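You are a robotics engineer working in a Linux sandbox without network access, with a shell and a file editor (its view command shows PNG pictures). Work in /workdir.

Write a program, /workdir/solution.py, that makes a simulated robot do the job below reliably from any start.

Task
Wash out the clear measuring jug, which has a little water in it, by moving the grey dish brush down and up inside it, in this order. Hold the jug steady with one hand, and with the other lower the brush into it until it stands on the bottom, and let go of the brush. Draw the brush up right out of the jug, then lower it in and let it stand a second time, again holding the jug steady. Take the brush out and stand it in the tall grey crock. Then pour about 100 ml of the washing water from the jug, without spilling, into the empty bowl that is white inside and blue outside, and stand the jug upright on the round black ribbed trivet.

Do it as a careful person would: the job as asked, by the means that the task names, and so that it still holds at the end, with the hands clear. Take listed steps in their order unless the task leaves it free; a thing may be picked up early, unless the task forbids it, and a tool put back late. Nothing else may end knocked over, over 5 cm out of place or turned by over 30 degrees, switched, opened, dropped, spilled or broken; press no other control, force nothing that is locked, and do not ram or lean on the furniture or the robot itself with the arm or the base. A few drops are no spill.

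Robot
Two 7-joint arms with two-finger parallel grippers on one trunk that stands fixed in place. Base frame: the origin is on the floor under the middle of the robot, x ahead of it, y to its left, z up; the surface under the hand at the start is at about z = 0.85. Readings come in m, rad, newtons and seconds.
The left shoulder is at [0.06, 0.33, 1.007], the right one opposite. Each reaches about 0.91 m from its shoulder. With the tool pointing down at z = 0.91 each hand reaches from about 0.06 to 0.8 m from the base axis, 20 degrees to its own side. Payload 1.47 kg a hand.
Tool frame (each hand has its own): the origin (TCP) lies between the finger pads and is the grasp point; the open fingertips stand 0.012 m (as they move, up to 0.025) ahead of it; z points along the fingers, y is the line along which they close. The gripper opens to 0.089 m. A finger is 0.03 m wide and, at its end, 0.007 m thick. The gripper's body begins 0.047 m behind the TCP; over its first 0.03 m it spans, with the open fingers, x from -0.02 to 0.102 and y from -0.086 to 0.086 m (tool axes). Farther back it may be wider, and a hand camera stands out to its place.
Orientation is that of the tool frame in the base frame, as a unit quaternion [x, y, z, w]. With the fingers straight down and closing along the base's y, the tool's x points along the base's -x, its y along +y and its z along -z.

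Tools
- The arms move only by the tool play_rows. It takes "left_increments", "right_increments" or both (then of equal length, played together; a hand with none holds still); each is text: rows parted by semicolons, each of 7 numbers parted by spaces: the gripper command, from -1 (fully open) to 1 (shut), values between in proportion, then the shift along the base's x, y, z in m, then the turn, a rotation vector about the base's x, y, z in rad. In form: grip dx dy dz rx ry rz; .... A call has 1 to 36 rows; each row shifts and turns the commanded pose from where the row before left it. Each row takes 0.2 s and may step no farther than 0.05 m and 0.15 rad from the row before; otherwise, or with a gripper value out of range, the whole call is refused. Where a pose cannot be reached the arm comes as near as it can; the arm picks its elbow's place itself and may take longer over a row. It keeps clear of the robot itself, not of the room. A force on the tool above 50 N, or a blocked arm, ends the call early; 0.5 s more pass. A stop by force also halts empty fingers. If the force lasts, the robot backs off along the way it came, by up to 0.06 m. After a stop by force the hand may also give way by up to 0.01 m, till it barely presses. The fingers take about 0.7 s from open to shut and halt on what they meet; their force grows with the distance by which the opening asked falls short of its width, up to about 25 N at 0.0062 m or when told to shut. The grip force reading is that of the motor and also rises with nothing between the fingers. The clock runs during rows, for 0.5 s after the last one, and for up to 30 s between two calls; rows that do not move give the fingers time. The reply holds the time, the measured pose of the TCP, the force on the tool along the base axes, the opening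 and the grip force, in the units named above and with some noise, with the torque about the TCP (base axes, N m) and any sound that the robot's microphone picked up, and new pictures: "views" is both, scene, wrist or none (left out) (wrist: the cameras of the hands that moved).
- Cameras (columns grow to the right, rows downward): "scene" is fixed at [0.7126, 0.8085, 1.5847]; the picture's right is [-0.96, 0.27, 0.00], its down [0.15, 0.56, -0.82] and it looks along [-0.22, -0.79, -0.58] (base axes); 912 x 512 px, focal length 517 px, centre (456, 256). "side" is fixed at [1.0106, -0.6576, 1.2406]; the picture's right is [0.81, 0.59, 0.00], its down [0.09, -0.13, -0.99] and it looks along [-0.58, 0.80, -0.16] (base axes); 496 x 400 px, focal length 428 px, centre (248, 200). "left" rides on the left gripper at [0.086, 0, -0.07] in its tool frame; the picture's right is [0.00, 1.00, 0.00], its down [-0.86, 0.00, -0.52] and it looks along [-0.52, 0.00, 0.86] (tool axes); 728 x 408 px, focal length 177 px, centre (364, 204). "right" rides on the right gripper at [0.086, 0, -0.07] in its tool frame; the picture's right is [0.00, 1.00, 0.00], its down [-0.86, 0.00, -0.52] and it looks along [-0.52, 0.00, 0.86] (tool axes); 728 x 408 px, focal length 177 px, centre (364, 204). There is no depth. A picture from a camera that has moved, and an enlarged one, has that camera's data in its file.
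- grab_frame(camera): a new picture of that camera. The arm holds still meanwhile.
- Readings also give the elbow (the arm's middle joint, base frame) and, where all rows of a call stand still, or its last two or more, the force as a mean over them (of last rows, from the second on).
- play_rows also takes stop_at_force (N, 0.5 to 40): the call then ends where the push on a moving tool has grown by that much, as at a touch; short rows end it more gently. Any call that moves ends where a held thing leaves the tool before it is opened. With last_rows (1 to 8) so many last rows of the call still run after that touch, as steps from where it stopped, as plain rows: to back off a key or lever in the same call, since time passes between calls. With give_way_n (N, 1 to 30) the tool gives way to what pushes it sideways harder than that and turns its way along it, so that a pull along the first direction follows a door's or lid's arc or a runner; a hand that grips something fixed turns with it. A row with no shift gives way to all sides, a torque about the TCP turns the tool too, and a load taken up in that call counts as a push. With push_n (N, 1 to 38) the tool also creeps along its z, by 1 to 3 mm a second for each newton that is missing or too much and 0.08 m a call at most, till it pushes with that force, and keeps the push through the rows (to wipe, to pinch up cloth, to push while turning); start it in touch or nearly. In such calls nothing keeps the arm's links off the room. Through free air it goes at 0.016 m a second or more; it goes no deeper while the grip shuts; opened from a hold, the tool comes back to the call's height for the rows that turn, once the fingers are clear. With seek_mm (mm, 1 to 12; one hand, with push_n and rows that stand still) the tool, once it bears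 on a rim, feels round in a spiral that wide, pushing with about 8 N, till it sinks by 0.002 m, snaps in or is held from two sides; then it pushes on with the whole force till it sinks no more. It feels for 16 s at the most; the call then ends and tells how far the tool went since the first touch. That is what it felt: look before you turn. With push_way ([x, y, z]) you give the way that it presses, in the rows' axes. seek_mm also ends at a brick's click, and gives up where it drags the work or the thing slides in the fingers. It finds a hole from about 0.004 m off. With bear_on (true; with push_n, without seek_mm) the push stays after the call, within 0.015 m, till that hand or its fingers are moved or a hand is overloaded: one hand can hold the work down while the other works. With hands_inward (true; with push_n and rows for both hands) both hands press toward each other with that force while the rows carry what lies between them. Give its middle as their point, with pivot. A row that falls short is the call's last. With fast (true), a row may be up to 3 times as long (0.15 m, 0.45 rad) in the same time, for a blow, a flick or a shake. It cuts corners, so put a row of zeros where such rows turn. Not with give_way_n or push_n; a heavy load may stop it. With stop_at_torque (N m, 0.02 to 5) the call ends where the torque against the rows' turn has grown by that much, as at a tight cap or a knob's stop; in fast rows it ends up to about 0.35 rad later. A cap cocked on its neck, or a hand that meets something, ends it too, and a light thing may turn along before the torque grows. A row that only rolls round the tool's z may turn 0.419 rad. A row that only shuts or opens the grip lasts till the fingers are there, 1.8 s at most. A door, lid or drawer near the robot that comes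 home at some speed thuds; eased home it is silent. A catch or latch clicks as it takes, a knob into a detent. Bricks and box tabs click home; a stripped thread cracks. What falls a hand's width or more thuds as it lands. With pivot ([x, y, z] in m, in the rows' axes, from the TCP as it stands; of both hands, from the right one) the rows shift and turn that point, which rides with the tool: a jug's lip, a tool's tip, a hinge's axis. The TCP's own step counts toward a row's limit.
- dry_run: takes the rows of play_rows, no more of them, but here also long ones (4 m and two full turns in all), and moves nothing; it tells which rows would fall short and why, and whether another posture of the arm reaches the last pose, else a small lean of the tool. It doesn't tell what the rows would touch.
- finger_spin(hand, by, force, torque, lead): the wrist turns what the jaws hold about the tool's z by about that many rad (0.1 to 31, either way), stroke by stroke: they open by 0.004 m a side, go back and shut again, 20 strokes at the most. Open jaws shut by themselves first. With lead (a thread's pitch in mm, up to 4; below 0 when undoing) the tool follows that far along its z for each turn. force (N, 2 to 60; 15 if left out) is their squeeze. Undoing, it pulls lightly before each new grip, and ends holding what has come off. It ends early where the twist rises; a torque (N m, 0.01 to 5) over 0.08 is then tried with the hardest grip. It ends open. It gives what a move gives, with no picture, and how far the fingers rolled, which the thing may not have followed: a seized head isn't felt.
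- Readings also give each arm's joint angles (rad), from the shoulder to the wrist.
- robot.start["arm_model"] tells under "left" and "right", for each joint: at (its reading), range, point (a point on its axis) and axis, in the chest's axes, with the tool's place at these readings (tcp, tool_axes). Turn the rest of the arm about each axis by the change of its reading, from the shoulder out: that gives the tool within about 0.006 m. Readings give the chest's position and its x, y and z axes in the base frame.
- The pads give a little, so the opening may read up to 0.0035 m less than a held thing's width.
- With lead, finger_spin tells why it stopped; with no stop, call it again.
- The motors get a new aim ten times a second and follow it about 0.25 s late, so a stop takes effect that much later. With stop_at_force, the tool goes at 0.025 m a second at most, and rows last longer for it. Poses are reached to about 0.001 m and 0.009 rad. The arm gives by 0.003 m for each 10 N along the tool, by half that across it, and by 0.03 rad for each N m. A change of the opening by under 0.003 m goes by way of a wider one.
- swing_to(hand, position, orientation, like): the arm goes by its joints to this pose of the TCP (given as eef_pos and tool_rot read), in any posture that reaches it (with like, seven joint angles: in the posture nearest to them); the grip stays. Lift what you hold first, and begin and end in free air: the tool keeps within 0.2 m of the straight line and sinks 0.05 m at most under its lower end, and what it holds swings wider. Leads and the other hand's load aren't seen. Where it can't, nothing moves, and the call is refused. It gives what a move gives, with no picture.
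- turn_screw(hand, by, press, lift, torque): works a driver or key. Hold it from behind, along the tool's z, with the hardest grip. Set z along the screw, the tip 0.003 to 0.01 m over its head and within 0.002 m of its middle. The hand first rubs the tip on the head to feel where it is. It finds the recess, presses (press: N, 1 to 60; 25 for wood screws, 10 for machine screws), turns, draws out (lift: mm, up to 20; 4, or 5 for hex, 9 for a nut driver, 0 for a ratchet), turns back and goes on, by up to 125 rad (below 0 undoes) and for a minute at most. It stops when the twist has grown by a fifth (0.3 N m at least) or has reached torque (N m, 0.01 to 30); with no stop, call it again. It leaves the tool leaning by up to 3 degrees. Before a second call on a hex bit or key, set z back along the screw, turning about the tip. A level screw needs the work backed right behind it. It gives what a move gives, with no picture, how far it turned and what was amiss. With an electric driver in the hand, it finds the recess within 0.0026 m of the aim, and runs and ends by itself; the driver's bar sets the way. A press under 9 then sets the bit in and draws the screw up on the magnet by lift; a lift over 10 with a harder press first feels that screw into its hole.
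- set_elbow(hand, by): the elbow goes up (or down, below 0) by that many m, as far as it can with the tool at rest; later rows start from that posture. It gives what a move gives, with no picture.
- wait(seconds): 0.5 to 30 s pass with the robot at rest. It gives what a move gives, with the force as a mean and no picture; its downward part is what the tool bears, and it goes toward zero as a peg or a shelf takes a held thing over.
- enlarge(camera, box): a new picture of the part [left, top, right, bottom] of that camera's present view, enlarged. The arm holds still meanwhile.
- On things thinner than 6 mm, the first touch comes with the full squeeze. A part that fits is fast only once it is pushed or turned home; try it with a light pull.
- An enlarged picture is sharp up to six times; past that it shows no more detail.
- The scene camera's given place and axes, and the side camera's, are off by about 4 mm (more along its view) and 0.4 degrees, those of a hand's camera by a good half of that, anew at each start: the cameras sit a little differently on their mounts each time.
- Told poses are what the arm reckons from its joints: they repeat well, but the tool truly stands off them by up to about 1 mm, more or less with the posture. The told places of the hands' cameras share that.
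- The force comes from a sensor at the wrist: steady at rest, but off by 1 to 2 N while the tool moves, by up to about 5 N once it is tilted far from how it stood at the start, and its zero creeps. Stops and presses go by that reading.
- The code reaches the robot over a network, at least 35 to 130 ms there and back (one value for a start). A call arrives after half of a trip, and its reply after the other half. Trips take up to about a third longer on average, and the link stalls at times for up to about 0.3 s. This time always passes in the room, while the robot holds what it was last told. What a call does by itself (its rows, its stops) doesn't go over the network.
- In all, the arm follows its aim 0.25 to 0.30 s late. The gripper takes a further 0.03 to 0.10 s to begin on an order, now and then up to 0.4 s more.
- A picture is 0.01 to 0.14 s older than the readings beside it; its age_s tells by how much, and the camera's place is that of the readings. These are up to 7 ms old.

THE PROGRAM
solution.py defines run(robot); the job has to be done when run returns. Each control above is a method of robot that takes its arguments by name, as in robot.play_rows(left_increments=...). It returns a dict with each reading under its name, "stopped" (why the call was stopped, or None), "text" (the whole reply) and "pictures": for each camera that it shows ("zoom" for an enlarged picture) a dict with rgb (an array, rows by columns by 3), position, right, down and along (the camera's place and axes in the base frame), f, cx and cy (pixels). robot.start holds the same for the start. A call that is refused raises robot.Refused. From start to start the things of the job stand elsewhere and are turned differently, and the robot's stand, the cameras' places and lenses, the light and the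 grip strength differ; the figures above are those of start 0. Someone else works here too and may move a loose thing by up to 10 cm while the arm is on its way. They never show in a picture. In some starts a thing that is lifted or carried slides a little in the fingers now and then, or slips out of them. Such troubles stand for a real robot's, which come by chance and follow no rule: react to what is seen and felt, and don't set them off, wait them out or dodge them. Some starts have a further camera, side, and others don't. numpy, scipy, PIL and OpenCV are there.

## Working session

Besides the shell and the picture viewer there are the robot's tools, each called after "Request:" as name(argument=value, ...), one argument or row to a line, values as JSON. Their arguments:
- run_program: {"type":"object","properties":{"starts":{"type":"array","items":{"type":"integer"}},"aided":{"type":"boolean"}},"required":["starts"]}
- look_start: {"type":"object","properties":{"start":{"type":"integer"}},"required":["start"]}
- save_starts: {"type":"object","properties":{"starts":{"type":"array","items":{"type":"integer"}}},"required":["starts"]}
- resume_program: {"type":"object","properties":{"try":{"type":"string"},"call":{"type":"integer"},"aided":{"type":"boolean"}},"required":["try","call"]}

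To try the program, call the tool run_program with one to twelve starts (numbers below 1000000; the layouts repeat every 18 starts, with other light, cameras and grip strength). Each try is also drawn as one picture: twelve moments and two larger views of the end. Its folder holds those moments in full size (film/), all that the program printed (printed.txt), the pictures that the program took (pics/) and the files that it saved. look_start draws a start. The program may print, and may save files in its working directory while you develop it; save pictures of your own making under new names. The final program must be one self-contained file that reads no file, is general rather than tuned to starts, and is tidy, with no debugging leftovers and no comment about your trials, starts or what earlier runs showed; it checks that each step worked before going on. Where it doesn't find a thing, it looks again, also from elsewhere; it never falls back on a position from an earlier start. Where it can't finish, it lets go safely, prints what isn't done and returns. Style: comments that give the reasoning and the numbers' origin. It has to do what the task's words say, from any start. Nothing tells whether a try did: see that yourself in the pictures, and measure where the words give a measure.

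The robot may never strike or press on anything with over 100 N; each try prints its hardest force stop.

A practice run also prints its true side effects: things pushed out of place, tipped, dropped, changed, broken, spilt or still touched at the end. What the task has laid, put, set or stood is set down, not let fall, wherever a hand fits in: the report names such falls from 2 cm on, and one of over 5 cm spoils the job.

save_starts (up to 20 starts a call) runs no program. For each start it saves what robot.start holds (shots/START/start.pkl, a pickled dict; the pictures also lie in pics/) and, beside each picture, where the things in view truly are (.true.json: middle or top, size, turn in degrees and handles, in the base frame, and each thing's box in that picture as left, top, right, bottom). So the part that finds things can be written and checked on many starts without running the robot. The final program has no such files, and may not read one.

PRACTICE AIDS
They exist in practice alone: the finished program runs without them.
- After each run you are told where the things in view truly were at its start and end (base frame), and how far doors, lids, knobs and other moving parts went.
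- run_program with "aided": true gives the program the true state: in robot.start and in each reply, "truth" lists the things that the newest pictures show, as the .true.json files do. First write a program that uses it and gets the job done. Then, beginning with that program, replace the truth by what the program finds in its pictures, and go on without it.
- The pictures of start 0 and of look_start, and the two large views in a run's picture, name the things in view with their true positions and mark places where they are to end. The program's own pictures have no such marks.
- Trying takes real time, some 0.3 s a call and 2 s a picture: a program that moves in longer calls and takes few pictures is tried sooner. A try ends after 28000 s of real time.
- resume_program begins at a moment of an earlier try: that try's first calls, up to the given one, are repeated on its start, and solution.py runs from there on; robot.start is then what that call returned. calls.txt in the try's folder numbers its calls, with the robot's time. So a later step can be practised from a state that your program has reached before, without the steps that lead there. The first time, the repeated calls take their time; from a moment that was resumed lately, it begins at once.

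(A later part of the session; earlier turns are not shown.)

```bash
cd /workdir; ls; wc -l src/*.py
```

```text
__pycache__
dev
pics
runs
shots
solution.py
src
start0
view
  121 src/0_head.py
  151 src/1_things.py
  115 src/2_arm.py
  334 src/3_hand.py
  643 src/4_eyes.py
  554 src/5_job.py
 1918 total
```

```bash
cd /workdir; cat src/0_head.py src/1_things.py
```

```text
"""Wash the measuring jug with the dish brush, pour 100 ml off and stand the jug on the trivet.

The things are found by matching their outlines to the edges in the pictures, and are looked at
again from close by before each grasp and each placing. Every move is chosen from many
candidates by playing it through on a model of the arms. Lengths are in m, angles in rad, and a
pose is a 4 x 4 matrix in the base frame.
"""
import itertools
from collections import namedtuple
from contextlib import suppress
from copy import copy
from functools import lru_cache

import cv2
import numpy as np
from scipy.linalg import block_diag
from scipy.spatial.transform import Rotation

X, Y, Z = np.eye(3)
DEG = np.pi / 180
TABLE = 0.85


class Trouble(Exception):
    """A step did not work; the message says what is amiss."""


class NoWay(Trouble):
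    """None of the moves that were considered is within reach and clear of the things."""


# ---------------------------------------------------------------------------------------------
# Poses
# ---------------------------------------------------------------------------------------------

def norm(v):
    return np.linalg.norm(v, axis=-1)


def unit(v):
    return v / (norm(v)[..., None] + 1e-12)


def heading(angle):
    return np.stack([np.cos(angle), np.sin(angle), 0 * angle], -1)


def bearing(v):
    return np.arctan2(v[1], v[0])


def wrap(angle):
    return (angle + np.pi) % (2 * np.pi) - np.pi


def shift(v):
    v = np.asarray(v, float)
    pose = np.tile(np.eye(4), v.shape[:-1] + (1, 1))
    pose[..., :3, 3] = v
    return pose


def turn(rotation_vector):
    pose = shift(np.zeros_like(rotation_vector))
    pose[..., :3, :3] = Rotation.from_rotvec(rotation_vector).as_matrix()
    return pose


def standing(xy, yaw=0.0, z=TABLE):
    return shift([xy[0], xy[1], z]) @ turn(Z * yaw)


def upright(pose):
    return standing(place(pose), bearing(pose[:3, 0]))


def tool_pose(position, along, closing):
    pose = shift(position)
    pose[:3, :3] = np.column_stack([np.cross(closing, along), closing, along])
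    return pose


def place(pose):
    return pose[..., :3, 3]


def quaternion(pose):
    return Rotation.from_matrix(pose[:3, :3]).as_quat()


def inverse(pose):
    return np.linalg.inv(pose)


def carry(pose, points):
    """Points (n, 3) given in the frame of one pose or of many, in the base frame."""
    return points @ pose[..., :3, :3].swapaxes(-1, -2) + pose[..., None, :3, 3]


def difference(a, b):
    """The shift and the rotation vector, in base axes, that lead from pose a to pose b."""
    rotation = b[..., :3, :3] @ a[..., :3, :3].swapaxes(-1, -2)
    return place(b) - place(a), Rotation.from_matrix(rotation).as_rotvec()


def between(a, b, stride, swing):
    """Poses on the straight way from a (left out) to b, at most stride m and swing rad apart."""
    move, rotation = difference(a, b)
    count = int(np.ceil(max(norm(move).max() / stride, norm(rotation).max() / swing, 1)))
    poses = []
    for part in np.arange(1, count + 1) / count:
        pose = turn(rotation * part) @ a
        pose[..., :3, 3] = place(a) + move * part
        poses.append(pose)
    return poses


def circle(radius, z, count):
    return heading(np.arange(count) * 2 * np.pi / count) * radius + Z * z


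# ---------------------------------------------------------------------------------------------
# The things' shapes, measured on enlarged pictures. A thing's frame has its origin on the
# counter under its middle and z up; x points to the jug's handle and to the brush's head.
# ---------------------------------------------------------------------------------------------

JUG_HEIGHT, JUG_RIM, JUG_FOOT = 0.145, 0.060, 0.0495
JUG_LIP = np.array([-0.072, 0, JUG_HEIGHT])
HANDLE_REACH = 0.095
CROCK_HEIGHT, CROCK_RIM = 0.160, 0.060
BOWL_HEIGHT, BOWL_RIM = 0.068, 0.074
# The inside of the bowl: heights, and the radii there.
BOWL_WALL = ((0.008, 0.0106, 0.0168, 0.023, 0.0284, 0.036), (0.028, 0.0332, 0.0414, 0.0485, 0.0532, 0.0583))
TRIVET_HEIGHT, TRIVET_RIM = 0.018, 0.089

# The hollows that the brush stands in: height and inner radius of the floor, then of the rim.
HOLLOWS = {"jug": (0.0045, 0.049, JUG_HEIGHT, 0.0585),
           "crock": (0.008, 0.052, CROCK_HEIGHT, 0.054)}

# Upright cylinders that hold each standing thing: x in its frame, radius, height.
COLUMNS = {
    "jug": [(0, JUG_RIM, JUG_HEIGHT), (-0.055, 0.017, JUG_HEIGHT), (0.07, 0.013, 0.137),
            (0.088, 0.013, 0.137)],
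    "crock": [(0, CROCK_RIM, CROCK_HEIGHT)],
    "bowl": [(0, BOWL_RIM, BOWL_HEIGHT)],
    "trivet": [(0, TRIVET_RIM, TRIVET_HEIGHT)]}

# Sections of the brush's handle: x, height of the middle, half width, half thickness.
BRUSH_SECTIONS = np.array([
    (-0.115, 0.0065, 0.011, 0.007), (-0.09, 0.008, 0.0125, 0.0075), (-0.06, 0.011, 0.0125, 0.008),
    (-0.03, 0.016, 0.0115, 0.0075), (0, 0.023, 0.009, 0.0065), (0.03, 0.029, 0.008, 0.0055),
    (0.06, 0.032, 0.009, 0.005), (0.08, 0.0315, 0.01, 0.005)])
BRUSH_HEAD = shift([0.096, 0, 0.028]) @ turn(Y * -12 * DEG)
HEAD_RADIUS, BRISTLE_RADIUS, BRISTLE_LENGTH = 0.021, 0.025, 0.024
BRUSH_HOLE = np.array([-0.1135, 0, 0.0065])
# As near to the brush's middle as leaves the 0.03 m wide fingers clear of the crock's rim.
BRUSH_GRIP = -0.078


def brush_section(x):
    return [np.interp(x, BRUSH_SECTIONS[:, 0], BRUSH_SECTIONS[:, k]) for k in (1, 2, 3)]


def brush_spine(x):
    return np.stack([x, 0 * x, brush_section(x)[0]], -1)


def brush_skin():
    """Points on the surface of the head with its bristles, and of the handle."""
    head = carry(BRUSH_HEAD, np.vstack([circle(HEAD_RADIUS, 0.005, 16),
                                        circle(BRISTLE_RADIUS, -BRISTLE_LENGTH, 16)]))
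    rings = []
    for x in np.arange(-0.12, 0.08, 0.003):
        z, width, thickness = brush_section(x)
        rings.append(circle(1, 0, 12)[:, [2, 0, 1]] * [0, width, thickness] + [x, 0, z])
    return head, np.vstack(rings)


HEAD_SKIN, HANDLE_SKIN = brush_skin()

# Balls (x, y, z, radius) round the things that are carried.
LOAD_BALLS = {
    "brush": np.vstack([np.c_[brush_spine(np.arange(-0.113, 0.08, 0.022)), np.full(9, 0.014)],
                        [0.098, 0, 0.018, 0.03]]),
    "jug": np.vstack([np.c_[circle(r - 0.012, z, 8), np.full(8, 0.016)]
                      for r, z in ((JUG_FOOT, 0.012), (JUG_RIM, 0.133))]
                     + [[0, 0, 0.07, 0.058], [*JUG_LIP, 0.003]]
                     + [[HANDLE_REACH - 0.003, 0, z, 0.013] for z in (0.037, 0.122)])}

# The brush as it hangs: the middle of the head at the origin, the grip straight above it, and
# its back towards +x.
HEAD_MIDDLE, GRIP_POINT = HEAD_SKIN.mean(0), brush_spine(np.array(BRUSH_GRIP))
HANGING = inverse(tool_pose(HEAD_MIDDLE, unit(GRIP_POINT - HEAD_MIDDLE), Y))


@lru_cache
def leaning_brush(hollow, roll):
    """The brush at rest in a hollow, leaning towards +x with its back rolled away from that side:
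    the head on the floor and at the far wall, the handle at the near rim, each with 2 mm of air,
    so that it has nowhere to fall when it is let go."""
    floor, low_radius, top, top_radius = HOLLOWS[hollow]

    def room(points):
        radius = np.interp(points[:, 2], [floor, top], [low_radius, top_radius]) - 0.002
        return np.sqrt(np.maximum(radius ** 2 - points[:, 1] ** 2, 0))

    for lean in np.arange(45, 0, -0.5) * DEG:
        pose = turn(Y * lean) @ turn(Z * roll) @ HANGING
        pose[2, 3] += floor + 0.002 - carry(pose, HEAD_SKIN)[:, 2].min()
        head = carry(pose, HEAD_SKIN)
        pose[0, 3] -= (head[:, 0] + room(head)).min()
        handle = carry(pose, HANDLE_SKIN)
        if (room(handle) > handle[:, 0])[handle[:, 2] < top].all():
            break
    return pose


def lying_brush(roll):
    """The brush rolled over on the counter, pitched so that its middle lies as low as it can."""
    poses = turn(np.outer(np.arange(-20, 20, 0.5) * DEG, Y)) @ turn(X * roll)
    poses[:, 2, 3] = -carry(poses, np.vstack([HEAD_SKIN, HANDLE_SKIN]))[..., 2].min(1)
    return poses[carry(poses, brush_spine(np.zeros(1)))[:, 0, 2].argmin()]


def brush_grasp(brush, slant, roll):
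    """The tool on the brush's handle, slanted towards the head, with the camera on the tail's
    side. It goes as deep as leaves the pads' lowest corner 1.5 mm above the counter."""
    pose = (brush @ shift(GRIP_POINT) @ turn(X * roll)
            @ tool_pose(np.zeros(3), X * np.sin(slant) - Z * np.cos(slant), Y))
    corners = np.array(list(itertools.product((-0.015, 0.015), (-0.035, 0.035), [fingertip(0.02)])))
    lack = TABLE + 0.0015 - carry(pose, corners)[:, 2].min()
    return backed(pose, max(0.01, lack / max(-pose[2, 2], 0.1)))


def handle_grasp(pitch, side=1):
    """The tool in the jug's frame, pointing at the jug and down by pitch, with the pads on the
    edges of the handle. With side 1 the camera is on top and looks into the jug."""
    along = -X * np.cos(pitch) - Z * np.sin(pitch)
    # A steep hand has to take the handle higher up, or its body would sit on the bend.
    steep = np.clip((pitch - 45 * DEG) / (45 * DEG), 0, 1)
    middle = np.array([HANDLE_REACH - 0.003 * steep, 0, 0.1 + 0.015 * steep])
    return tool_pose(middle - along * 0.006, along, Y * side)


def rim_grasp(where, lean, side):
    """The tool in the jug's frame, pinching the wall from above and leaning along the rim."""
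    along = Y * np.sin(lean) - Z * np.cos(lean)
    taper = np.arctan2(JUG_RIM - JUG_FOOT, JUG_HEIGHT)
    return (turn(Z * where) @ shift([JUG_RIM - 0.002, 0, JUG_HEIGHT]) @ turn(Y * taper)
            @ tool_pose(-Z * 0.009 - along * 0.008, along, X * side))


def backed(pose, distance):
    return pose @ shift(-Z * distance)


def raised(pose, height):
    return shift(Z * height) @ pose


def pouring(bowl, side, tilt):
    """The jug tilted over the bowl from that side. The lip stays 0.015 m short of the bowl's
    middle, where the stream lands, and as low as leaves the jug's foot 0.09 m above the counter."""
    height = np.interp(tilt / DEG, [0, 30, 60, 70, 80], [0.26, 0.23, 0.148, 0.122, 0.1])
    return standing(place(bowl), side) @ shift([0.015, 0, height]) @ turn(Y * -tilt) @ shift(-JUG_LIP)


def tilt_that_leaves(ml):
    """The jug's measured capacity when tilted. At 86 degrees its wall is level and it runs dry."""
    return np.interp(ml, [0, 20, 50, 84, 100, 120], [86, 82, 78, 74, 71, 68]) * DEG
```

```bash
cd /workdir; cat src/4_eyes.py
```

```text
# ---------------------------------------------------------------------------------------------
# Seeing
# ---------------------------------------------------------------------------------------------

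CELL = 0.0025   # of the maps that are searched: about one pixel of the plain pictures
WORKSPACE = np.array([[0.12, -0.6], [1.05, 0.72]])   # as far as the arms reach over the counter
IN_SIGHT = 1 / 3   # the least part of an outline by which a thing is judged
WATER_HEIGHT, WATER_RADIUS = 0.021, 0.0485
# The side camera is not always there, and looks too flat over the counter to place things.
CAMERAS = ("scene", "left", "right")
# The errors given for their mounts: shifts along, then turns about, right, down and along.
MOUNT_ERRORS = np.outer([1, 0.6, 0.6], [0.004, 0.004, 0.012, 0.4 * DEG, 0.4 * DEG, 0.4 * DEG])


def edge_field(image, valid, by_hue):
    """The direction of the edge at each pixel as (cos 2a, sin 2a), so that light on dark and dark
    on light count alike. Its length nears 1 where the edge stands out from the grain, however
    faint it is, and random texture averages to 0. The brush is as bright as the counter and only
    a little bluer, so with by_hue a change of hue counts sixfold."""
    image = np.log(image.astype(np.float32) + 20)
    if by_hue:
        image += 5 * (image - image.mean(2, keepdims=True))
    image = cv2.GaussianBlur(image, (0, 0), 0.8)
    dx, dy = cv2.Scharr(image, -1, 1, 0), cv2.Scharr(image, -1, 0, 1)
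    xx, yy, xy = (dx * dx).sum(2), (dy * dy).sum(2), (dx * dy).sum(2)
    energy = xx + yy + 1e-9
    # Only narrow ridges of the slope count, which leaves out soft shadows.
    sharp = cv2.morphologyEx(np.sqrt(energy), cv2.MORPH_TOPHAT, np.ones((5, 5))) ** 2
    grain = np.median(energy[valid]) + 0.01 if valid.any() else 1
    strength = np.float32(valid * sharp / (sharp + grain))
    return np.dstack([yy - xx, -2 * xy]) * (strength / energy)[..., None]


def doubled(direction):
    x, y = np.moveaxis(unit(direction), -1, 0)
    return np.stack([x * x - y * y, 2 * x * y], -1)


def sample(image, pixels):
    return cv2.remap(image, pixels.astype(np.float32), None, cv2.INTER_LINEAR)


def levers(points, normals, frame):
    """How far points move along their normals for small shifts and turns of a frame."""
    return np.c_[normals @ frame[:3, :3], np.cross(points - place(frame), normals) @ frame[:3, :3]]


class View:
    """A picture with its camera, whose pose has the picture's right, down and along as axes."""

    def __init__(self, camera, picture, eyes):
        self.camera, self.rgb, self.f = camera, picture["rgb"], picture["f"]
        self.slot = np.arange(6) + 6 * CAMERAS.index(camera)
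        self.centre = np.array([picture["cx"], picture["cy"]]) - 0.5
        self.open = np.ones(self.rgb.shape[:2], np.float32)
        self.fields = {}
        self.aim(eyes)

    def aim(self, eyes):
        self.pose = eyes.carrier(self.camera) @ eyes.mounts[self.camera]
        self.eye, self.axes = place(self.pose), self.pose[:3, :3]
        self.covariance = eyes.covariance[np.ix_(self.slot, self.slot)]

    def depth(self, points):
        return (points - self.eye) @ self.axes[:, 2]

    def pixels(self, points):
        local = (points - self.eye) @ self.axes
        return self.centre + self.f * local[..., :2] / np.maximum(local[..., 2:], 1e-3)

    def pixel_size(self, point):
        return max(self.depth(point), 0.05) / self.f

    def error(self, point):
        """How far beside a point this camera may see it. The arms add 1 mm to their mounts'."""
        effect = levers(point, np.cross(np.eye(3), unit(point - self.eye)), self.pose)
        return np.sqrt(np.trace(effect @ self.covariance @ effect.T) / 2 + 0.001 ** 2)

    def block(self, cloud):
        """Mark what lies behind the hull of these points as hidden."""
        cloud = cloud[self.depth(cloud) > 0.005]
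        if len(cloud) > 2:
            cv2.fillConvexPoly(self.open, cv2.convexHull(self.pixels(cloud).astype(np.int32)), 0)

    def shown(self, points):
        return sample(self.open, self.pixels(points)[None])[0] > 0.99

    def outline(self, shape, pose):
        return shape(carry(inverse(pose), self.eye[None])[0])

    def sight(self, shape, pose):
        """The part of an outline that is in sight."""
        return self.shown(carry(pose, self.outline(shape, pose)[:, :3])).mean()

    def field(self, blur, by_hue):
        if (blur, by_hue) not in self.fields:
            self.fields[blur, by_hue] = (
                cv2.GaussianBlur(self.field(0, by_hue), (0, 0), blur) * blur ** 0.5 if blur
                else edge_field(self.rgb, self.open > 0, by_hue))
        return self.fields[blur, by_hue]

    def match(self, shape, poses, blur):
        """For each of several like poses, how well each point of the outline lies on edges that
        are blurred by that many m: 1 at best, 0 by chance."""
        points, tangents = np.hsplit(self.outline(shape, poses[0]), 2)
        pixels = self.pixels(carry(poses, points))
        directions = doubled(self.pixels(carry(poses, points + 0.001 * tangents)) - pixels)
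        octave = np.log2(blur / self.pixel_size(carry(poses[0], points).mean(0)))
        field = self.field(2 ** int(np.clip(round(octave), 0, 4)),
                           shape in (brush_outline, tail_outline))
        return (sample(field, pixels) * directions).sum(-1)

    def colours(self, points):
        """The logarithms of red, green and blue at those of the points that are in sight."""
        return np.log(sample(self.rgb, self.pixels(points)[None])[0] + 5.0)[self.shown(points)]


# A shape is a function that gives a thing's outline (points with their tangents, in the thing's
# frame) as it is seen from a camera at the place "eye" in that frame.

def loop(points):
    return np.c_[points, unit(np.roll(points, -1, 0) - np.roll(points, 1, 0))]


def ring(radius, z, count=60):
    return loop(circle(radius, z, count))


def flanks(spine, width, thickness, eye):
    """Both edges of a bar that runs in the x-z plane, with elliptic sections of these half axes."""
    tangent = unit(np.gradient(spine, axis=0))
    a = Y * np.reshape(width, (-1, 1))
    b = np.cross(tangent, Y) * np.reshape(thickness, (-1, 1))
    across = np.cross(tangent, spine - eye)
    share = unit(np.c_[(a * across).sum(1), (b * across).sum(1)])
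    edges = [spine + side * (a * share[:, :1] + b * share[:, 1:]) for side in (-1, 1)]
    return np.vstack([np.c_[edge, unit(np.gradient(edge, axis=0))] for edge in edges])


def sides(foot, rim, height, eye):
    radius = np.linspace(foot, rim, 16)
    return flanks(np.linspace(0.005, height - 0.005, 16)[:, None] * Z, radius, radius, eye)


def jug_rim():
    """The spout is drawn out of the round rim over about 25 degrees to each side."""
    angle = np.linspace(-np.pi, np.pi, 72, endpoint=False)
    spout = (-JUG_LIP[0] - JUG_RIM) * np.exp(-((np.pi - abs(angle)) / (16 * DEG)) ** 2)
    return loop(heading(angle) * (JUG_RIM - 0.0007 + spout)[:, None] + Z * (JUG_HEIGHT - 0.0005))


def jug_handle(eye):
    bend = np.linspace(0, np.pi / 2, 7)
    x = np.r_[np.linspace(0.062, 0.078, 5), 0.081 + 0.0145 * np.sin(bend),
              np.linspace(0.0955, 0.094, 16)]
    z = np.r_[np.full(5, 0.1325), 0.118 + 0.0145 * np.cos(bend), np.linspace(0.113, 0.033, 16)]
    return flanks(np.c_[x, 0 * x, z], 0.011, 0.0045, eye)


def jug_body(eye):
    return np.vstack([ring(WATER_RADIUS, WATER_HEIGHT), ring(JUG_RIM - 0.0007, JUG_HEIGHT),
                      sides(JUG_FOOT, JUG_RIM, JUG_HEIGHT, eye)])


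def jug_marks(eye):
    return np.vstack([jug_rim(), jug_handle(eye)])


def jug_outline(eye, level=WATER_HEIGHT):
    return np.vstack([ring(WATER_RADIUS, level), jug_marks(eye),
                      sides(JUG_FOOT, JUG_RIM, JUG_HEIGHT, eye)])


def drained_jug_outline(eye):
    return jug_outline(eye, 0.006)


def crock_outline(eye):
    foot = ring(CROCK_RIM - 0.003, 0.002, 40)
    return np.vstack([ring(CROCK_RIM, CROCK_HEIGHT - 0.002),
                      ring(CROCK_RIM - 0.006, CROCK_HEIGHT - 0.001, 30),
                      sides(CROCK_RIM - 0.002, CROCK_RIM, CROCK_HEIGHT, eye),
                      foot[foot[:, :2] @ eye[:2] > CROCK_RIM ** 2]])


def brush_head(eye):
    """The edge of the 0.006 m thick disc that stands out, and the bristles that face the eye."""
    towards, out = unit(carry(inverse(BRUSH_HEAD), eye[None])[0]), circle(1, 0, 28)
    facing = out @ towards
    edge = out * HEAD_RADIUS - Z * 0.003 * np.tanh(8 * facing * towards[2])[:, None]
    edge = loop(carry(BRUSH_HEAD, edge))
    roots = carry(BRUSH_HEAD, 0.9 * HEAD_RADIUS * out)
    tips = carry(BRUSH_HEAD, BRISTLE_RADIUS * out - Z * BRISTLE_LENGTH)
    bristles = np.c_[0.3 * roots + 0.7 * tips, unit(tips - roots)]
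    return np.vstack([edge[edge[:, 0] > 0.079], bristles[facing > 0]])


def brush_outline(eye):
    x = np.linspace(BRUSH_HOLE[0], 0.072, 30)
    _, width, thickness = brush_section(x)
    # The tail is half an ellipsoid round the hole.
    half_axes = np.array([0.0115, width[0], thickness[0]])
    towards = unit((eye - BRUSH_HOLE) / half_axes)
    facing = tool_pose(np.zeros(3), towards, unit(np.cross(towards, [1, 0.01, 0.2])))
    tail = loop(carry(facing, circle(1, 0, 24)) * half_axes + BRUSH_HOLE)
    hole = loop(circle(0.0039, np.sign(towards[2]) * thickness[0], 12) + BRUSH_HOLE)
    return np.vstack([flanks(brush_spine(x), width, thickness, eye),
                      tail[tail[:, 0] < x[0] + 0.002], hole, brush_head(eye)])


def tail_outline(eye):
    """What stands out of the crock."""
    outline = brush_outline(eye)
    return outline[outline[:, 0] < -0.04]


def bowl_outline(eye):
    return ring(BOWL_RIM - 0.001, BOWL_HEIGHT - 0.001)


def trivet_outline(eye):
    return np.vstack([ring(TRIVET_RIM, TRIVET_HEIGHT - 0.003),
                      ring(TRIVET_RIM - 0.009, TRIVET_HEIGHT, 30)])


def disc(radius, z):
    return np.vstack([circle(radius * part, z, 24) for part in (0.25, 0.5, 0.75, 1)])


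# How each thing looks. patterns: the nearly level parts of its outline, by which it is searched
# for. least: the match that it has to reach, about half of that of a clear picture. inside: where
# its tint is taken. tints: the bounds of its brightness, redness and blueness (see tint_fits).
Looks = namedtuple("Looks", "shape patterns least inside tints")
LOOKS = {
    "jug": Looks(jug_outline, [ring(WATER_RADIUS, WATER_HEIGHT, 120), ring(JUG_RIM, JUG_HEIGHT, 120)],
                 0.2, disc(0.04, WATER_HEIGHT), [(-0.6, 0.05), (-0.12, -0.01), (-0.06, 0.07)]),
    "crock": Looks(crock_outline, [ring(CROCK_RIM - 0.001, CROCK_HEIGHT, 120)],
                   0.33, disc(0.055, CROCK_HEIGHT), [(-1.1, 0.5), (-0.03, 0.08), (-0.1, 0.05)]),
    "bowl": Looks(bowl_outline, [ring(BOWL_RIM - 0.001, BOWL_HEIGHT, 120)],
                  0.45, disc(0.06, BOWL_HEIGHT), [(-0.7, 0.4), (-0.06, 0.12), (-0.17, 0.02)]),
    "trivet": Looks(trivet_outline, [ring(TRIVET_RIM, TRIVET_HEIGHT - 0.003, 120)],
                    0.38, disc(0.08, TRIVET_HEIGHT), [(-1.6, -0.35), (-0.07, 0.07), (-0.06, 0.1)]),
    "brush": Looks(brush_outline, [brush_outline(Z)], 0.25, brush_spine(np.linspace(-0.1, 0.1, 40)),
                   [(-0.8, 0.3), (-0.06, 0.05), (0.008, 0.14)])}


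def tint_fits(name, views, pose):
    """Whether at least half of the pictures show the thing's tint there. The tint is its
    brightness, redness and blueness as logarithms of the ratio to the counter beside it, so that
    the light and the camera's colour cast cancel. The brush needs counter on both of its sides."""
    inside, (low, high) = LOOKS[name].inside, np.transpose(LOOKS[name].tints)
    across = 0.024 * np.cross(pose[2, :3], X)
    besides = [inside + across, inside - across] if name == "brush" else [disc(0.22, 0)[24:]]
    votes = []
    for view in views:
        own, *others = (view.colours(carry(pose, points)) for points in (inside, *besides))
        if min(map(len, (own, *others))) < 8:
            continue
        votes.append(True)
        for other in others:
            # The counter is the greyer half of what lies beside the thing.
            colourful = np.ptp(other, axis=1)
            red, green, blue = own.mean(0) - np.median(other[colourful <= np.median(colourful)], 0)
            tint = green, red - green, blue - green
            votes[-1] &= ((low < tint) & (tint < high)).all()
    return 2 * sum(votes) >= len(votes) > 0


def around(pose, reach):
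    return place(pose)[:2] + np.array([[-reach], [reach]])


def candidates(name, patterns, views, box, count):
    """The likeliest poses of a thing on the counter within a box. Each picture is laid flat on
    the plane of each pattern, where the pattern has the same shape wherever the thing stands."""
    reach, middle = int(0.135 / CELL), np.r_[box.mean(0), TABLE]
    xs, ys = (np.arange(low - reach * CELL, high + reach * CELL, CELL) for low, high in box.T)
    grid = np.dstack([*np.meshgrid(xs, ys), np.zeros((len(ys), len(xs)))])
    yaws = np.arange(0, 360, 4) * DEG if name == "brush" else [0.0]
    votes = np.zeros((len(yaws), len(ys) - 2 * reach, len(xs) - 2 * reach), np.float32)
    for view, pattern in itertools.product(views, patterns):
        pixels = view.pixels(grid + Z * (TABLE + pattern[:, 2].mean()))
        shrink = CELL / view.pixel_size(middle)
        flat = sample(cv2.GaussianBlur(view.rgb, (0, 0), min(0.3 * shrink, 2)), pixels)
        valid = cv2.erode(sample(view.open, pixels), np.ones((5, 5))) > 0.99
        if not valid.any():
            continue
        field = edge_field(flat, valid, name == "brush")
        if name == "brush":
            # It is grey on grey. Without this, any long edge of wood or metal would outvote it.
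            colour = np.log(cv2.blur(flat, (3, 3)) + np.float32(5))
            colour -= np.median(colour[valid], 0)
            strange = (np.ptp(colour, axis=2) > 0.25) | (abs(colour[..., 1]) > 1)
            field[cv2.dilate(np.uint8(strange & valid), np.ones((7, 7))) > 0] = 0
        field = cv2.GaussianBlur(field, (0, 0), 0.7)
        # Each camera's votes are spread by its error, so that those of several cameras meet.
        spread = np.ones([3 + 2 * int(view.error(middle) / CELL)] * 2)
        for k, yaw in enumerate(yaws):
            spin = turn(Z * yaw)[:2, :3].T
            column, row = np.round(pattern[:, :3] @ spin / CELL).astype(int).T
            wide, high = abs(column).max(), abs(row).max()
            kernel = np.zeros((2 * high + 1, 2 * wide + 1, 2), np.float32)
            np.add.at(kernel, (row + high, column + wide), doubled(pattern[:, 3:] @ spin))
            part = field[reach - high:high - reach, reach - wide:wide - reach]
            vote = cv2.matchTemplate(part, kernel / len(pattern), cv2.TM_CCORR)
            votes[k] += cv2.dilate(vote, spread) + 0.1 * vote
    best, grid, poses = votes.max(0), grid[reach:-reach, reach:-reach], []
    for _ in range(count):
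        row, column = np.unravel_index(best.argmax(), best.shape)
< truncated lines 310-390 >
...ock"])[:2] - target[:2]) > 0.07:
            clouds.append(carry(self.things["crock"], np.vstack(
                [circle(CROCK_RIM + 0.003, z, 16) for z in (0, CROCK_HEIGHT)])))
        for cloud in clouds:
            if 0.04 < norm(cloud.mean(0) - view.eye) < norm(target - view.eye) + 0.1:
                view.block(cloud)
        return view

    def close_up(self, camera, target, radius):
        blank = View(camera, self.plain[camera], self)
        size = np.array(blank.open.shape[::-1])
        zoom = np.clip(size[1] * blank.pixel_size(target) / (2 * radius), 1, 6)
        if zoom < 1.2:
            picture = self.robot.grab_frame(camera=camera)["pictures"][camera]
        else:
            corner = np.clip(blank.pixels(target) - size / zoom / 2, 0, size - size / zoom)
            box = np.r_[corner, corner + size / zoom].astype(int).tolist()
            picture = self.robot.enlarge(camera=camera, box=box)["pictures"]["zoom"]
        return self.view(camera, picture, target)

    def close_ups(self, shape, pose, radius=0.19):
        """New pictures, of about 1 mm a pixel, from the cameras that have the place in sight."""
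        target = carry(pose, shape(Z)[:, :3]).mean(0)
        blanks = [self.view(camera, picture, target) for camera, picture in self.plain.items()]
        return [self.close_up(blank.camera, target, radius) for blank in blanks
                if blank.sight(shape, pose) > IN_SIGHT]

    @staticmethod
    def sightings(views, shape, guess):
        return [guess.sighting(view, shape) for view in views
                if view.sight(shape, guess.pose) > IN_SIGHT]

    def fuse(self, sightings, shape, guess):
        """The pose and the changes of the mounts that best explain the sightings, by least
        squares, and the covariance that the mounts are left with. Each piece of edge spans a
        plane with its camera, and its point of the outline has to lie in that plane."""
        sightings = sorted(sightings, key=lambda seen: -clarity([seen]))
        sightings = [seen for seen in sightings if clarity([seen]) > 0.6 * clarity(sightings[:1])]
        # The unknowns: 18 for the mounts, 1 mm of play along each axis for each picture, the pose.
        prior = block_diag(np.linalg.inv(self.covariance), np.eye(9) / 0.001 ** 2, np.eye(6))
        unknowns = np.zeros(len(prior))
        for _ in range(3):
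            pose, rows, misses = guess.poses(unknowns[-6:]), [], []
            for k, (view, own, matches, _) in enumerate(sightings):
                points, tangents = np.hsplit(view.outline(shape, own), 2)
                found, expected = carry(own, points), carry(pose, points)
                normals = unit(np.cross(found - view.eye, tangents @ own[:3, :3].T))
                row = np.zeros((len(points), len(prior)))
                row[:, view.slot] = -levers(expected, normals, view.pose)
                row[:, 18 + 3 * k:21 + 3 * k] = normals
                row[:, -6:] = levers(expected, normals, pose @ guess.pivot) * guess.doubt
                # A clear outline counts as ten measurements, each true to 1 mm or half a pixel.
                weights = (np.sqrt(10 * matches.clip(0) / len(points))
                           / np.hypot(0.001, view.pixel_size(place(own)) / 2))
                rows.append(row * weights[:, None])
                misses.append((((found - expected) * normals).sum(1)
                               + row[:, -6:] @ unknowns[-6:]) * weights)
            rows, misses = np.vstack(rows), np.concatenate(misses)
            covariance = np.linalg.inv(prior + rows.T @ rows)
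            unknowns = covariance @ rows.T @ misses
        strain = norm(rows @ unknowns - misses) ** 2 + unknowns[:-6] @ prior[:-6] @ unknowns
        self.last = (clarity(sightings), strain, sightings)
        # Over four sigmas in all: one of the pictures was misread, most likely the least clear.
        if strain > 16 and len(sightings) > 1:
            return self.fuse(sightings[:-1], shape, guess)
        return guess.poses(unknowns[-6:]), unknowns[:18].reshape(3, 6), covariance[:18, :18]

    def search(self, name, views, box, enlarged=True):
        """The pose of a thing that stands or lies on the counter within a box, or None."""
        looks, directed = LOOKS[name], name in ("jug", "brush")
        doubt = [0.012 if name == "brush" else 0.005, 0.005, 0, 0, 0, 0.06 * directed]
        found = [([], None)]
        for rest, patterns in self.rests(name):
            for pose in candidates(name, patterns, views, box, 2 if enlarged else 6):
                if not self.may_be(name, views, pose @ rest):
                    continue
                if name == "jug":
                    turns = self.handle_turns(views, pose)
                else:
                    turns = [0, np.pi] if directed else [0]
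                for angle in turns:
                    guess = Guess(pose @ turn(Z * angle) @ rest, doubt, inverse(rest))
                    found.append((self.sightings(views, looks.shape, guess), rest))
        best, rest = max(found, key=lambda pair: clarity(pair[0]))
        if clarity(best) < looks.least * (1 if enlarged else 0.5):
            return None
        rough = upright(max(best, key=lambda seen: clarity([seen])).pose @ inverse(rest)) @ rest
        if clarity(best) < looks.least:
            # Too faint in the plain pictures to be sure of it: enlarged ones decide.
            return self.search(name, self.close_ups(looks.shape, rough), around(rough, 0.05))
        pose, changes, covariance = self.fuse(
            best, looks.shape, Guess(rough, [0.1, 0.1, 0, 0, 0, directed], inverse(rest)))
        # The height of a brush that has rolled over is too unsure to set the cameras by.
        if rest[2, 2] == 1:
            self.covariance = covariance
            for camera, change in zip(CAMERAS, changes):
                self.mounts[camera] = self.mounts[camera] @ shift(change[:3]) @ turn(change[3:])
            for view in views:
                view.aim(self)
        return pose

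    def may_be(self, name, views, pose):
        """Away from its last place, a thing has to show its tint, where nothing else stands."""
        gaps = {known: norm(place(pose) - place(other)) for known, other in self.things.items()}
        if gaps.pop(name, 1) < 0.015:
            return True
        gaps.pop("brush", None)
        return min(gaps.values(), default=1) > 0.08 and tint_fits(name, views, pose)

    def rests(self, name):
        """The ways in which a thing may rest on the counter, each with the patterns that it is
        then searched by. A brush that has fallen may lie on its side or on its back."""
        yield np.eye(4), LOOKS[name].patterns
        last = self.things.get(name, standing([0, 0]))
        if name == "brush" and not np.allclose(last, upright(last)):
            for rest in map(lying_brush, np.array([65, 95, 125, 180, 235, 265, 295]) * DEG):
                points, tangents = np.hsplit(brush_outline(rest[2, :3]), 2)
                yield rest, [np.c_[carry(rest, points), tangents @ rest[:3, :3].T]]

    def handle_turns(self, views, pose):
        """The likeliest directions of the handle of a jug whose body stands at this pose."""
        angles = np.arange(0, 360, 3) * DEG
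        votes = np.zeros(len(angles))
        for view in views:
            body = Guess(pose, [0.005, 0.005, 0, 0, 0, 0]).sighting(view, jug_body).pose
            votes += [view.match(jug_marks, body @ turn([Z * angle]), 0.001).mean()
                      for angle in angles]
        last = self.things.get("jug")
        if last is not None and norm(place(pose) - place(last)) < 0.015:
            # Edges behind the glass can pass for the handle. A jug that has not been shifted
            # keeps its direction unless another one matches better by a third.
            as_before = votes * (abs(wrap(angles - bearing(last[:3, 0]))) < 7 * DEG)
            if 4 / 3 * as_before.max() > votes.max():
                return [angles[as_before.argmax()]]
        first = angles[votes.argmax()]
        votes[abs(wrap(angles - first)) < 10 * DEG] = -np.inf
        return first, angles[votes.argmax()]

    def near_last_place(self, name):
        """The pose of a thing on the counter, which someone may have moved by 0.1 m, or None."""
        last = upright(self.things[name])
        return self.search(name, self.close_ups(LOOKS[name].shape, last), around(last, 0.125))

    def locate(self, name):
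        """Find a thing on the counter: round its last place first, then further afield."""
        pose = self.near_last_place(name)
        if pose is None:
            self.survey([name])
        else:
            self.things[name] = pose

    def survey(self, names):
        middle = np.r_[WORKSPACE.mean(0), TABLE]
        views = [self.close_up(camera, middle, np.inf) for camera in CAMERAS]
        for name in names:
            box = WORKSPACE
            if name == "brush":
                # Long grey edges look much like it, so it is only searched for where it can be:
                # within the 0.8 m that a hand reaches pointing down, and near to where it fell.
                box = around(self.things[name], 0.28) if name in self.things else box.clip(max=0.8)
            pose = self.search(name, views, box, enlarged=False)
            if pose is None:
                raise Trouble(f"the {name} is not to be seen")
            self.things[name] = pose

    def refine(self, views, shape, guesses, least):
        """The pose near one of the guesses that the pictures bear out best, or None. The first
        guess is the expected one: another has to match better by a tenth to take its place."""
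        if not views:
            return None
        poses = [guess.fit(views, shape, 0.001) for guess in guesses]
        scores = [sum(view.match(shape, pose[None], 0.001).mean() for view in views)
                  for pose in poses]
        best = np.argmax(np.r_[1.1 * scores[0], scores[1:]])
        guess = guesses[best]
        seen = self.sightings(views, shape, Guess(poses[best], 0.25 * guess.doubt, guess.pivot))
        return self.fuse(seen, shape, guess)[0] if clarity(seen) > least else None

    def load(self, side, shape):
        """The pose of what a hand carries. Between the pads a thing can slide, and turn about
        the line along which they close. The round brush can roll as well, and what hangs by the
        very fingertips swings the way that its weight pulls it."""
        hand = self.hands[side]
        expected = hand.pose @ hand.hold
        views = self.close_ups(shape, expected)
        steps = np.linspace(-0.024, 0.024, 7)
        slides = hand.pose @ shift(list(itertools.product(steps, [0], steps)))
        middle = carry(hand.hold, LOAD_BALLS[hand.load][:, :3]).mean(0)
        swing = unit(np.cross(hand.pose[2, :3], middle))
        small = np.outer(range(-18, 19, 6), Y)
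        big = np.r_[np.outer(range(-90, 91, 6), Y), np.outer(range(3, 46, 3), swing)]
        doubt = [0.006, 0.001, 0.004, 0.15 if hand.load == "brush" else 0.03, 0.06, 0.025]
        # The wider the search, the likelier a chance match: big turns need a second camera.
        for turns in (small, big)[:len(views)]:
            poses = [slides @ turn(angles * DEG) @ hand.hold for angles in turns]
            guesses = [Guess(pose, doubt, inverse(hand.hold))
                       for pose in (expected, *likeliest(views, shape, poses))]
            pose = self.refine(views, shape, guesses, LOOKS[hand.load].least)
            if pose is not None:
                return pose
        raise Trouble(f"the {hand.load} is not to be seen in the {side} hand")

    def standing_brush(self, hollow):
        """The pose of the brush in the jug or the crock, or None if it is not in there."""
        shape = brush_outline if hollow == "jug" else tail_outline
        mouth = place(self.things[hollow]) + Z * HOLLOWS[hollow][2]
        views = [self.close_up(camera, mouth, 0.19) for camera in CAMERAS]
        # It may have rolled along the rim, or fallen in: try every way in which it can lean.
        poses = [self.things[hollow] @ turn([Z * side]) @ leaning_brush(hollow, roll)
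                 for roll in np.arange(0, 360, 45) * DEG for side in np.arange(0, 360, 8) * DEG]
        guesses = [Guess(pose, [0.005, 0.007, 0.007, 0.25, 0.05, 0.05], shift(GRIP_POINT / 2))
                   for pose in (self.things["brush"], *likeliest(views, shape, poses))]
        return self.refine(views, shape, guesses, LOOKS["brush"].least)

    def jug_on_trivet(self):
        """Whether the jug is seen to stand upright with its whole foot on the trivet."""
        last = self.things["jug"]
        guess = Guess(raised(upright(last), TRIVET_HEIGHT), [0.008, 0.008, 0, 0, 0, 0.1])
        views = self.close_ups(drained_jug_outline, guess.pose)
        pose = self.refine(views, drained_jug_outline, [guess], LOOKS["jug"].least)
        return (pose is not None
                and norm((place(pose) - place(self.things["trivet"]))[:2]) < TRIVET_RIM - JUG_FOOT)

    def water_in_bowl(self):
        """How many ml the bowl holds, or None if no camera sees into it. The water's edge is the
        height on the bowl's wall at which the white turns darker and less red. Under 20 ml
        hardly cover the floor, and read as 0."""
        heights = np.arange(0.013, 0.036, 0.0002)
        wall = np.array([circle(np.interp(z, *BOWL_WALL), z, 90) for z in heights])
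        steps = [np.zeros((len(heights) - 8, 0))]
        for view in self.close_ups(bowl_outline, self.things["bowl"], 0.11):
            seen = Guess(self.things["bowl"], [0.003, 0.003, 0, 0, 0, 0]).sighting(view, bowl_outline)
            if clarity([seen]) < LOOKS["bowl"].least:
                continue
            pose = seen.pose
            # The near side of the bowl hides part of its wall.
            rays = carry(inverse(pose), view.eye[None]) - wall
            at_rim = wall + rays * (BOWL_HEIGHT - wall[..., 2:]) / rays[..., 2:]
            pixels = view.pixels(carry(pose, wall))
            shown = (norm(at_rim[..., :2]) < BOWL_RIM - 0.008) & (sample(view.open, pixels) > 0.99)
            colour = np.log(cv2.GaussianBlur(view.rgb, (0, 0), 1) + np.float32(5))
            wetness = np.where(shown, sample(colour, pixels) @ [-1.2, 0.5, 0.5], np.nan)
            steps.append(np.clip(wetness[:-8] - wetness[8:], -0.06, 0.06))
        steps = np.hstack(steps)
        counts = np.isfinite(steps).sum(1)
        strength = np.nansum(steps, 1) / (counts + 10)
        self.last = '%.3f %d %d' % (strength.max(), counts[0], counts[-1])
        if strength.max() < 0.02:
            return 0 if counts.min() > 20 else None
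        peak = (abs(np.arange(len(strength)) - strength.argmax()) < 8) * strength ** 4
        z = np.linspace(BOWL_WALL[0][0], np.average(heights[4:-4], weights=peak), 50)
        return 1e6 * np.pi * np.mean(np.interp(z, *BOWL_WALL) ** 2) * np.ptp(z)
```

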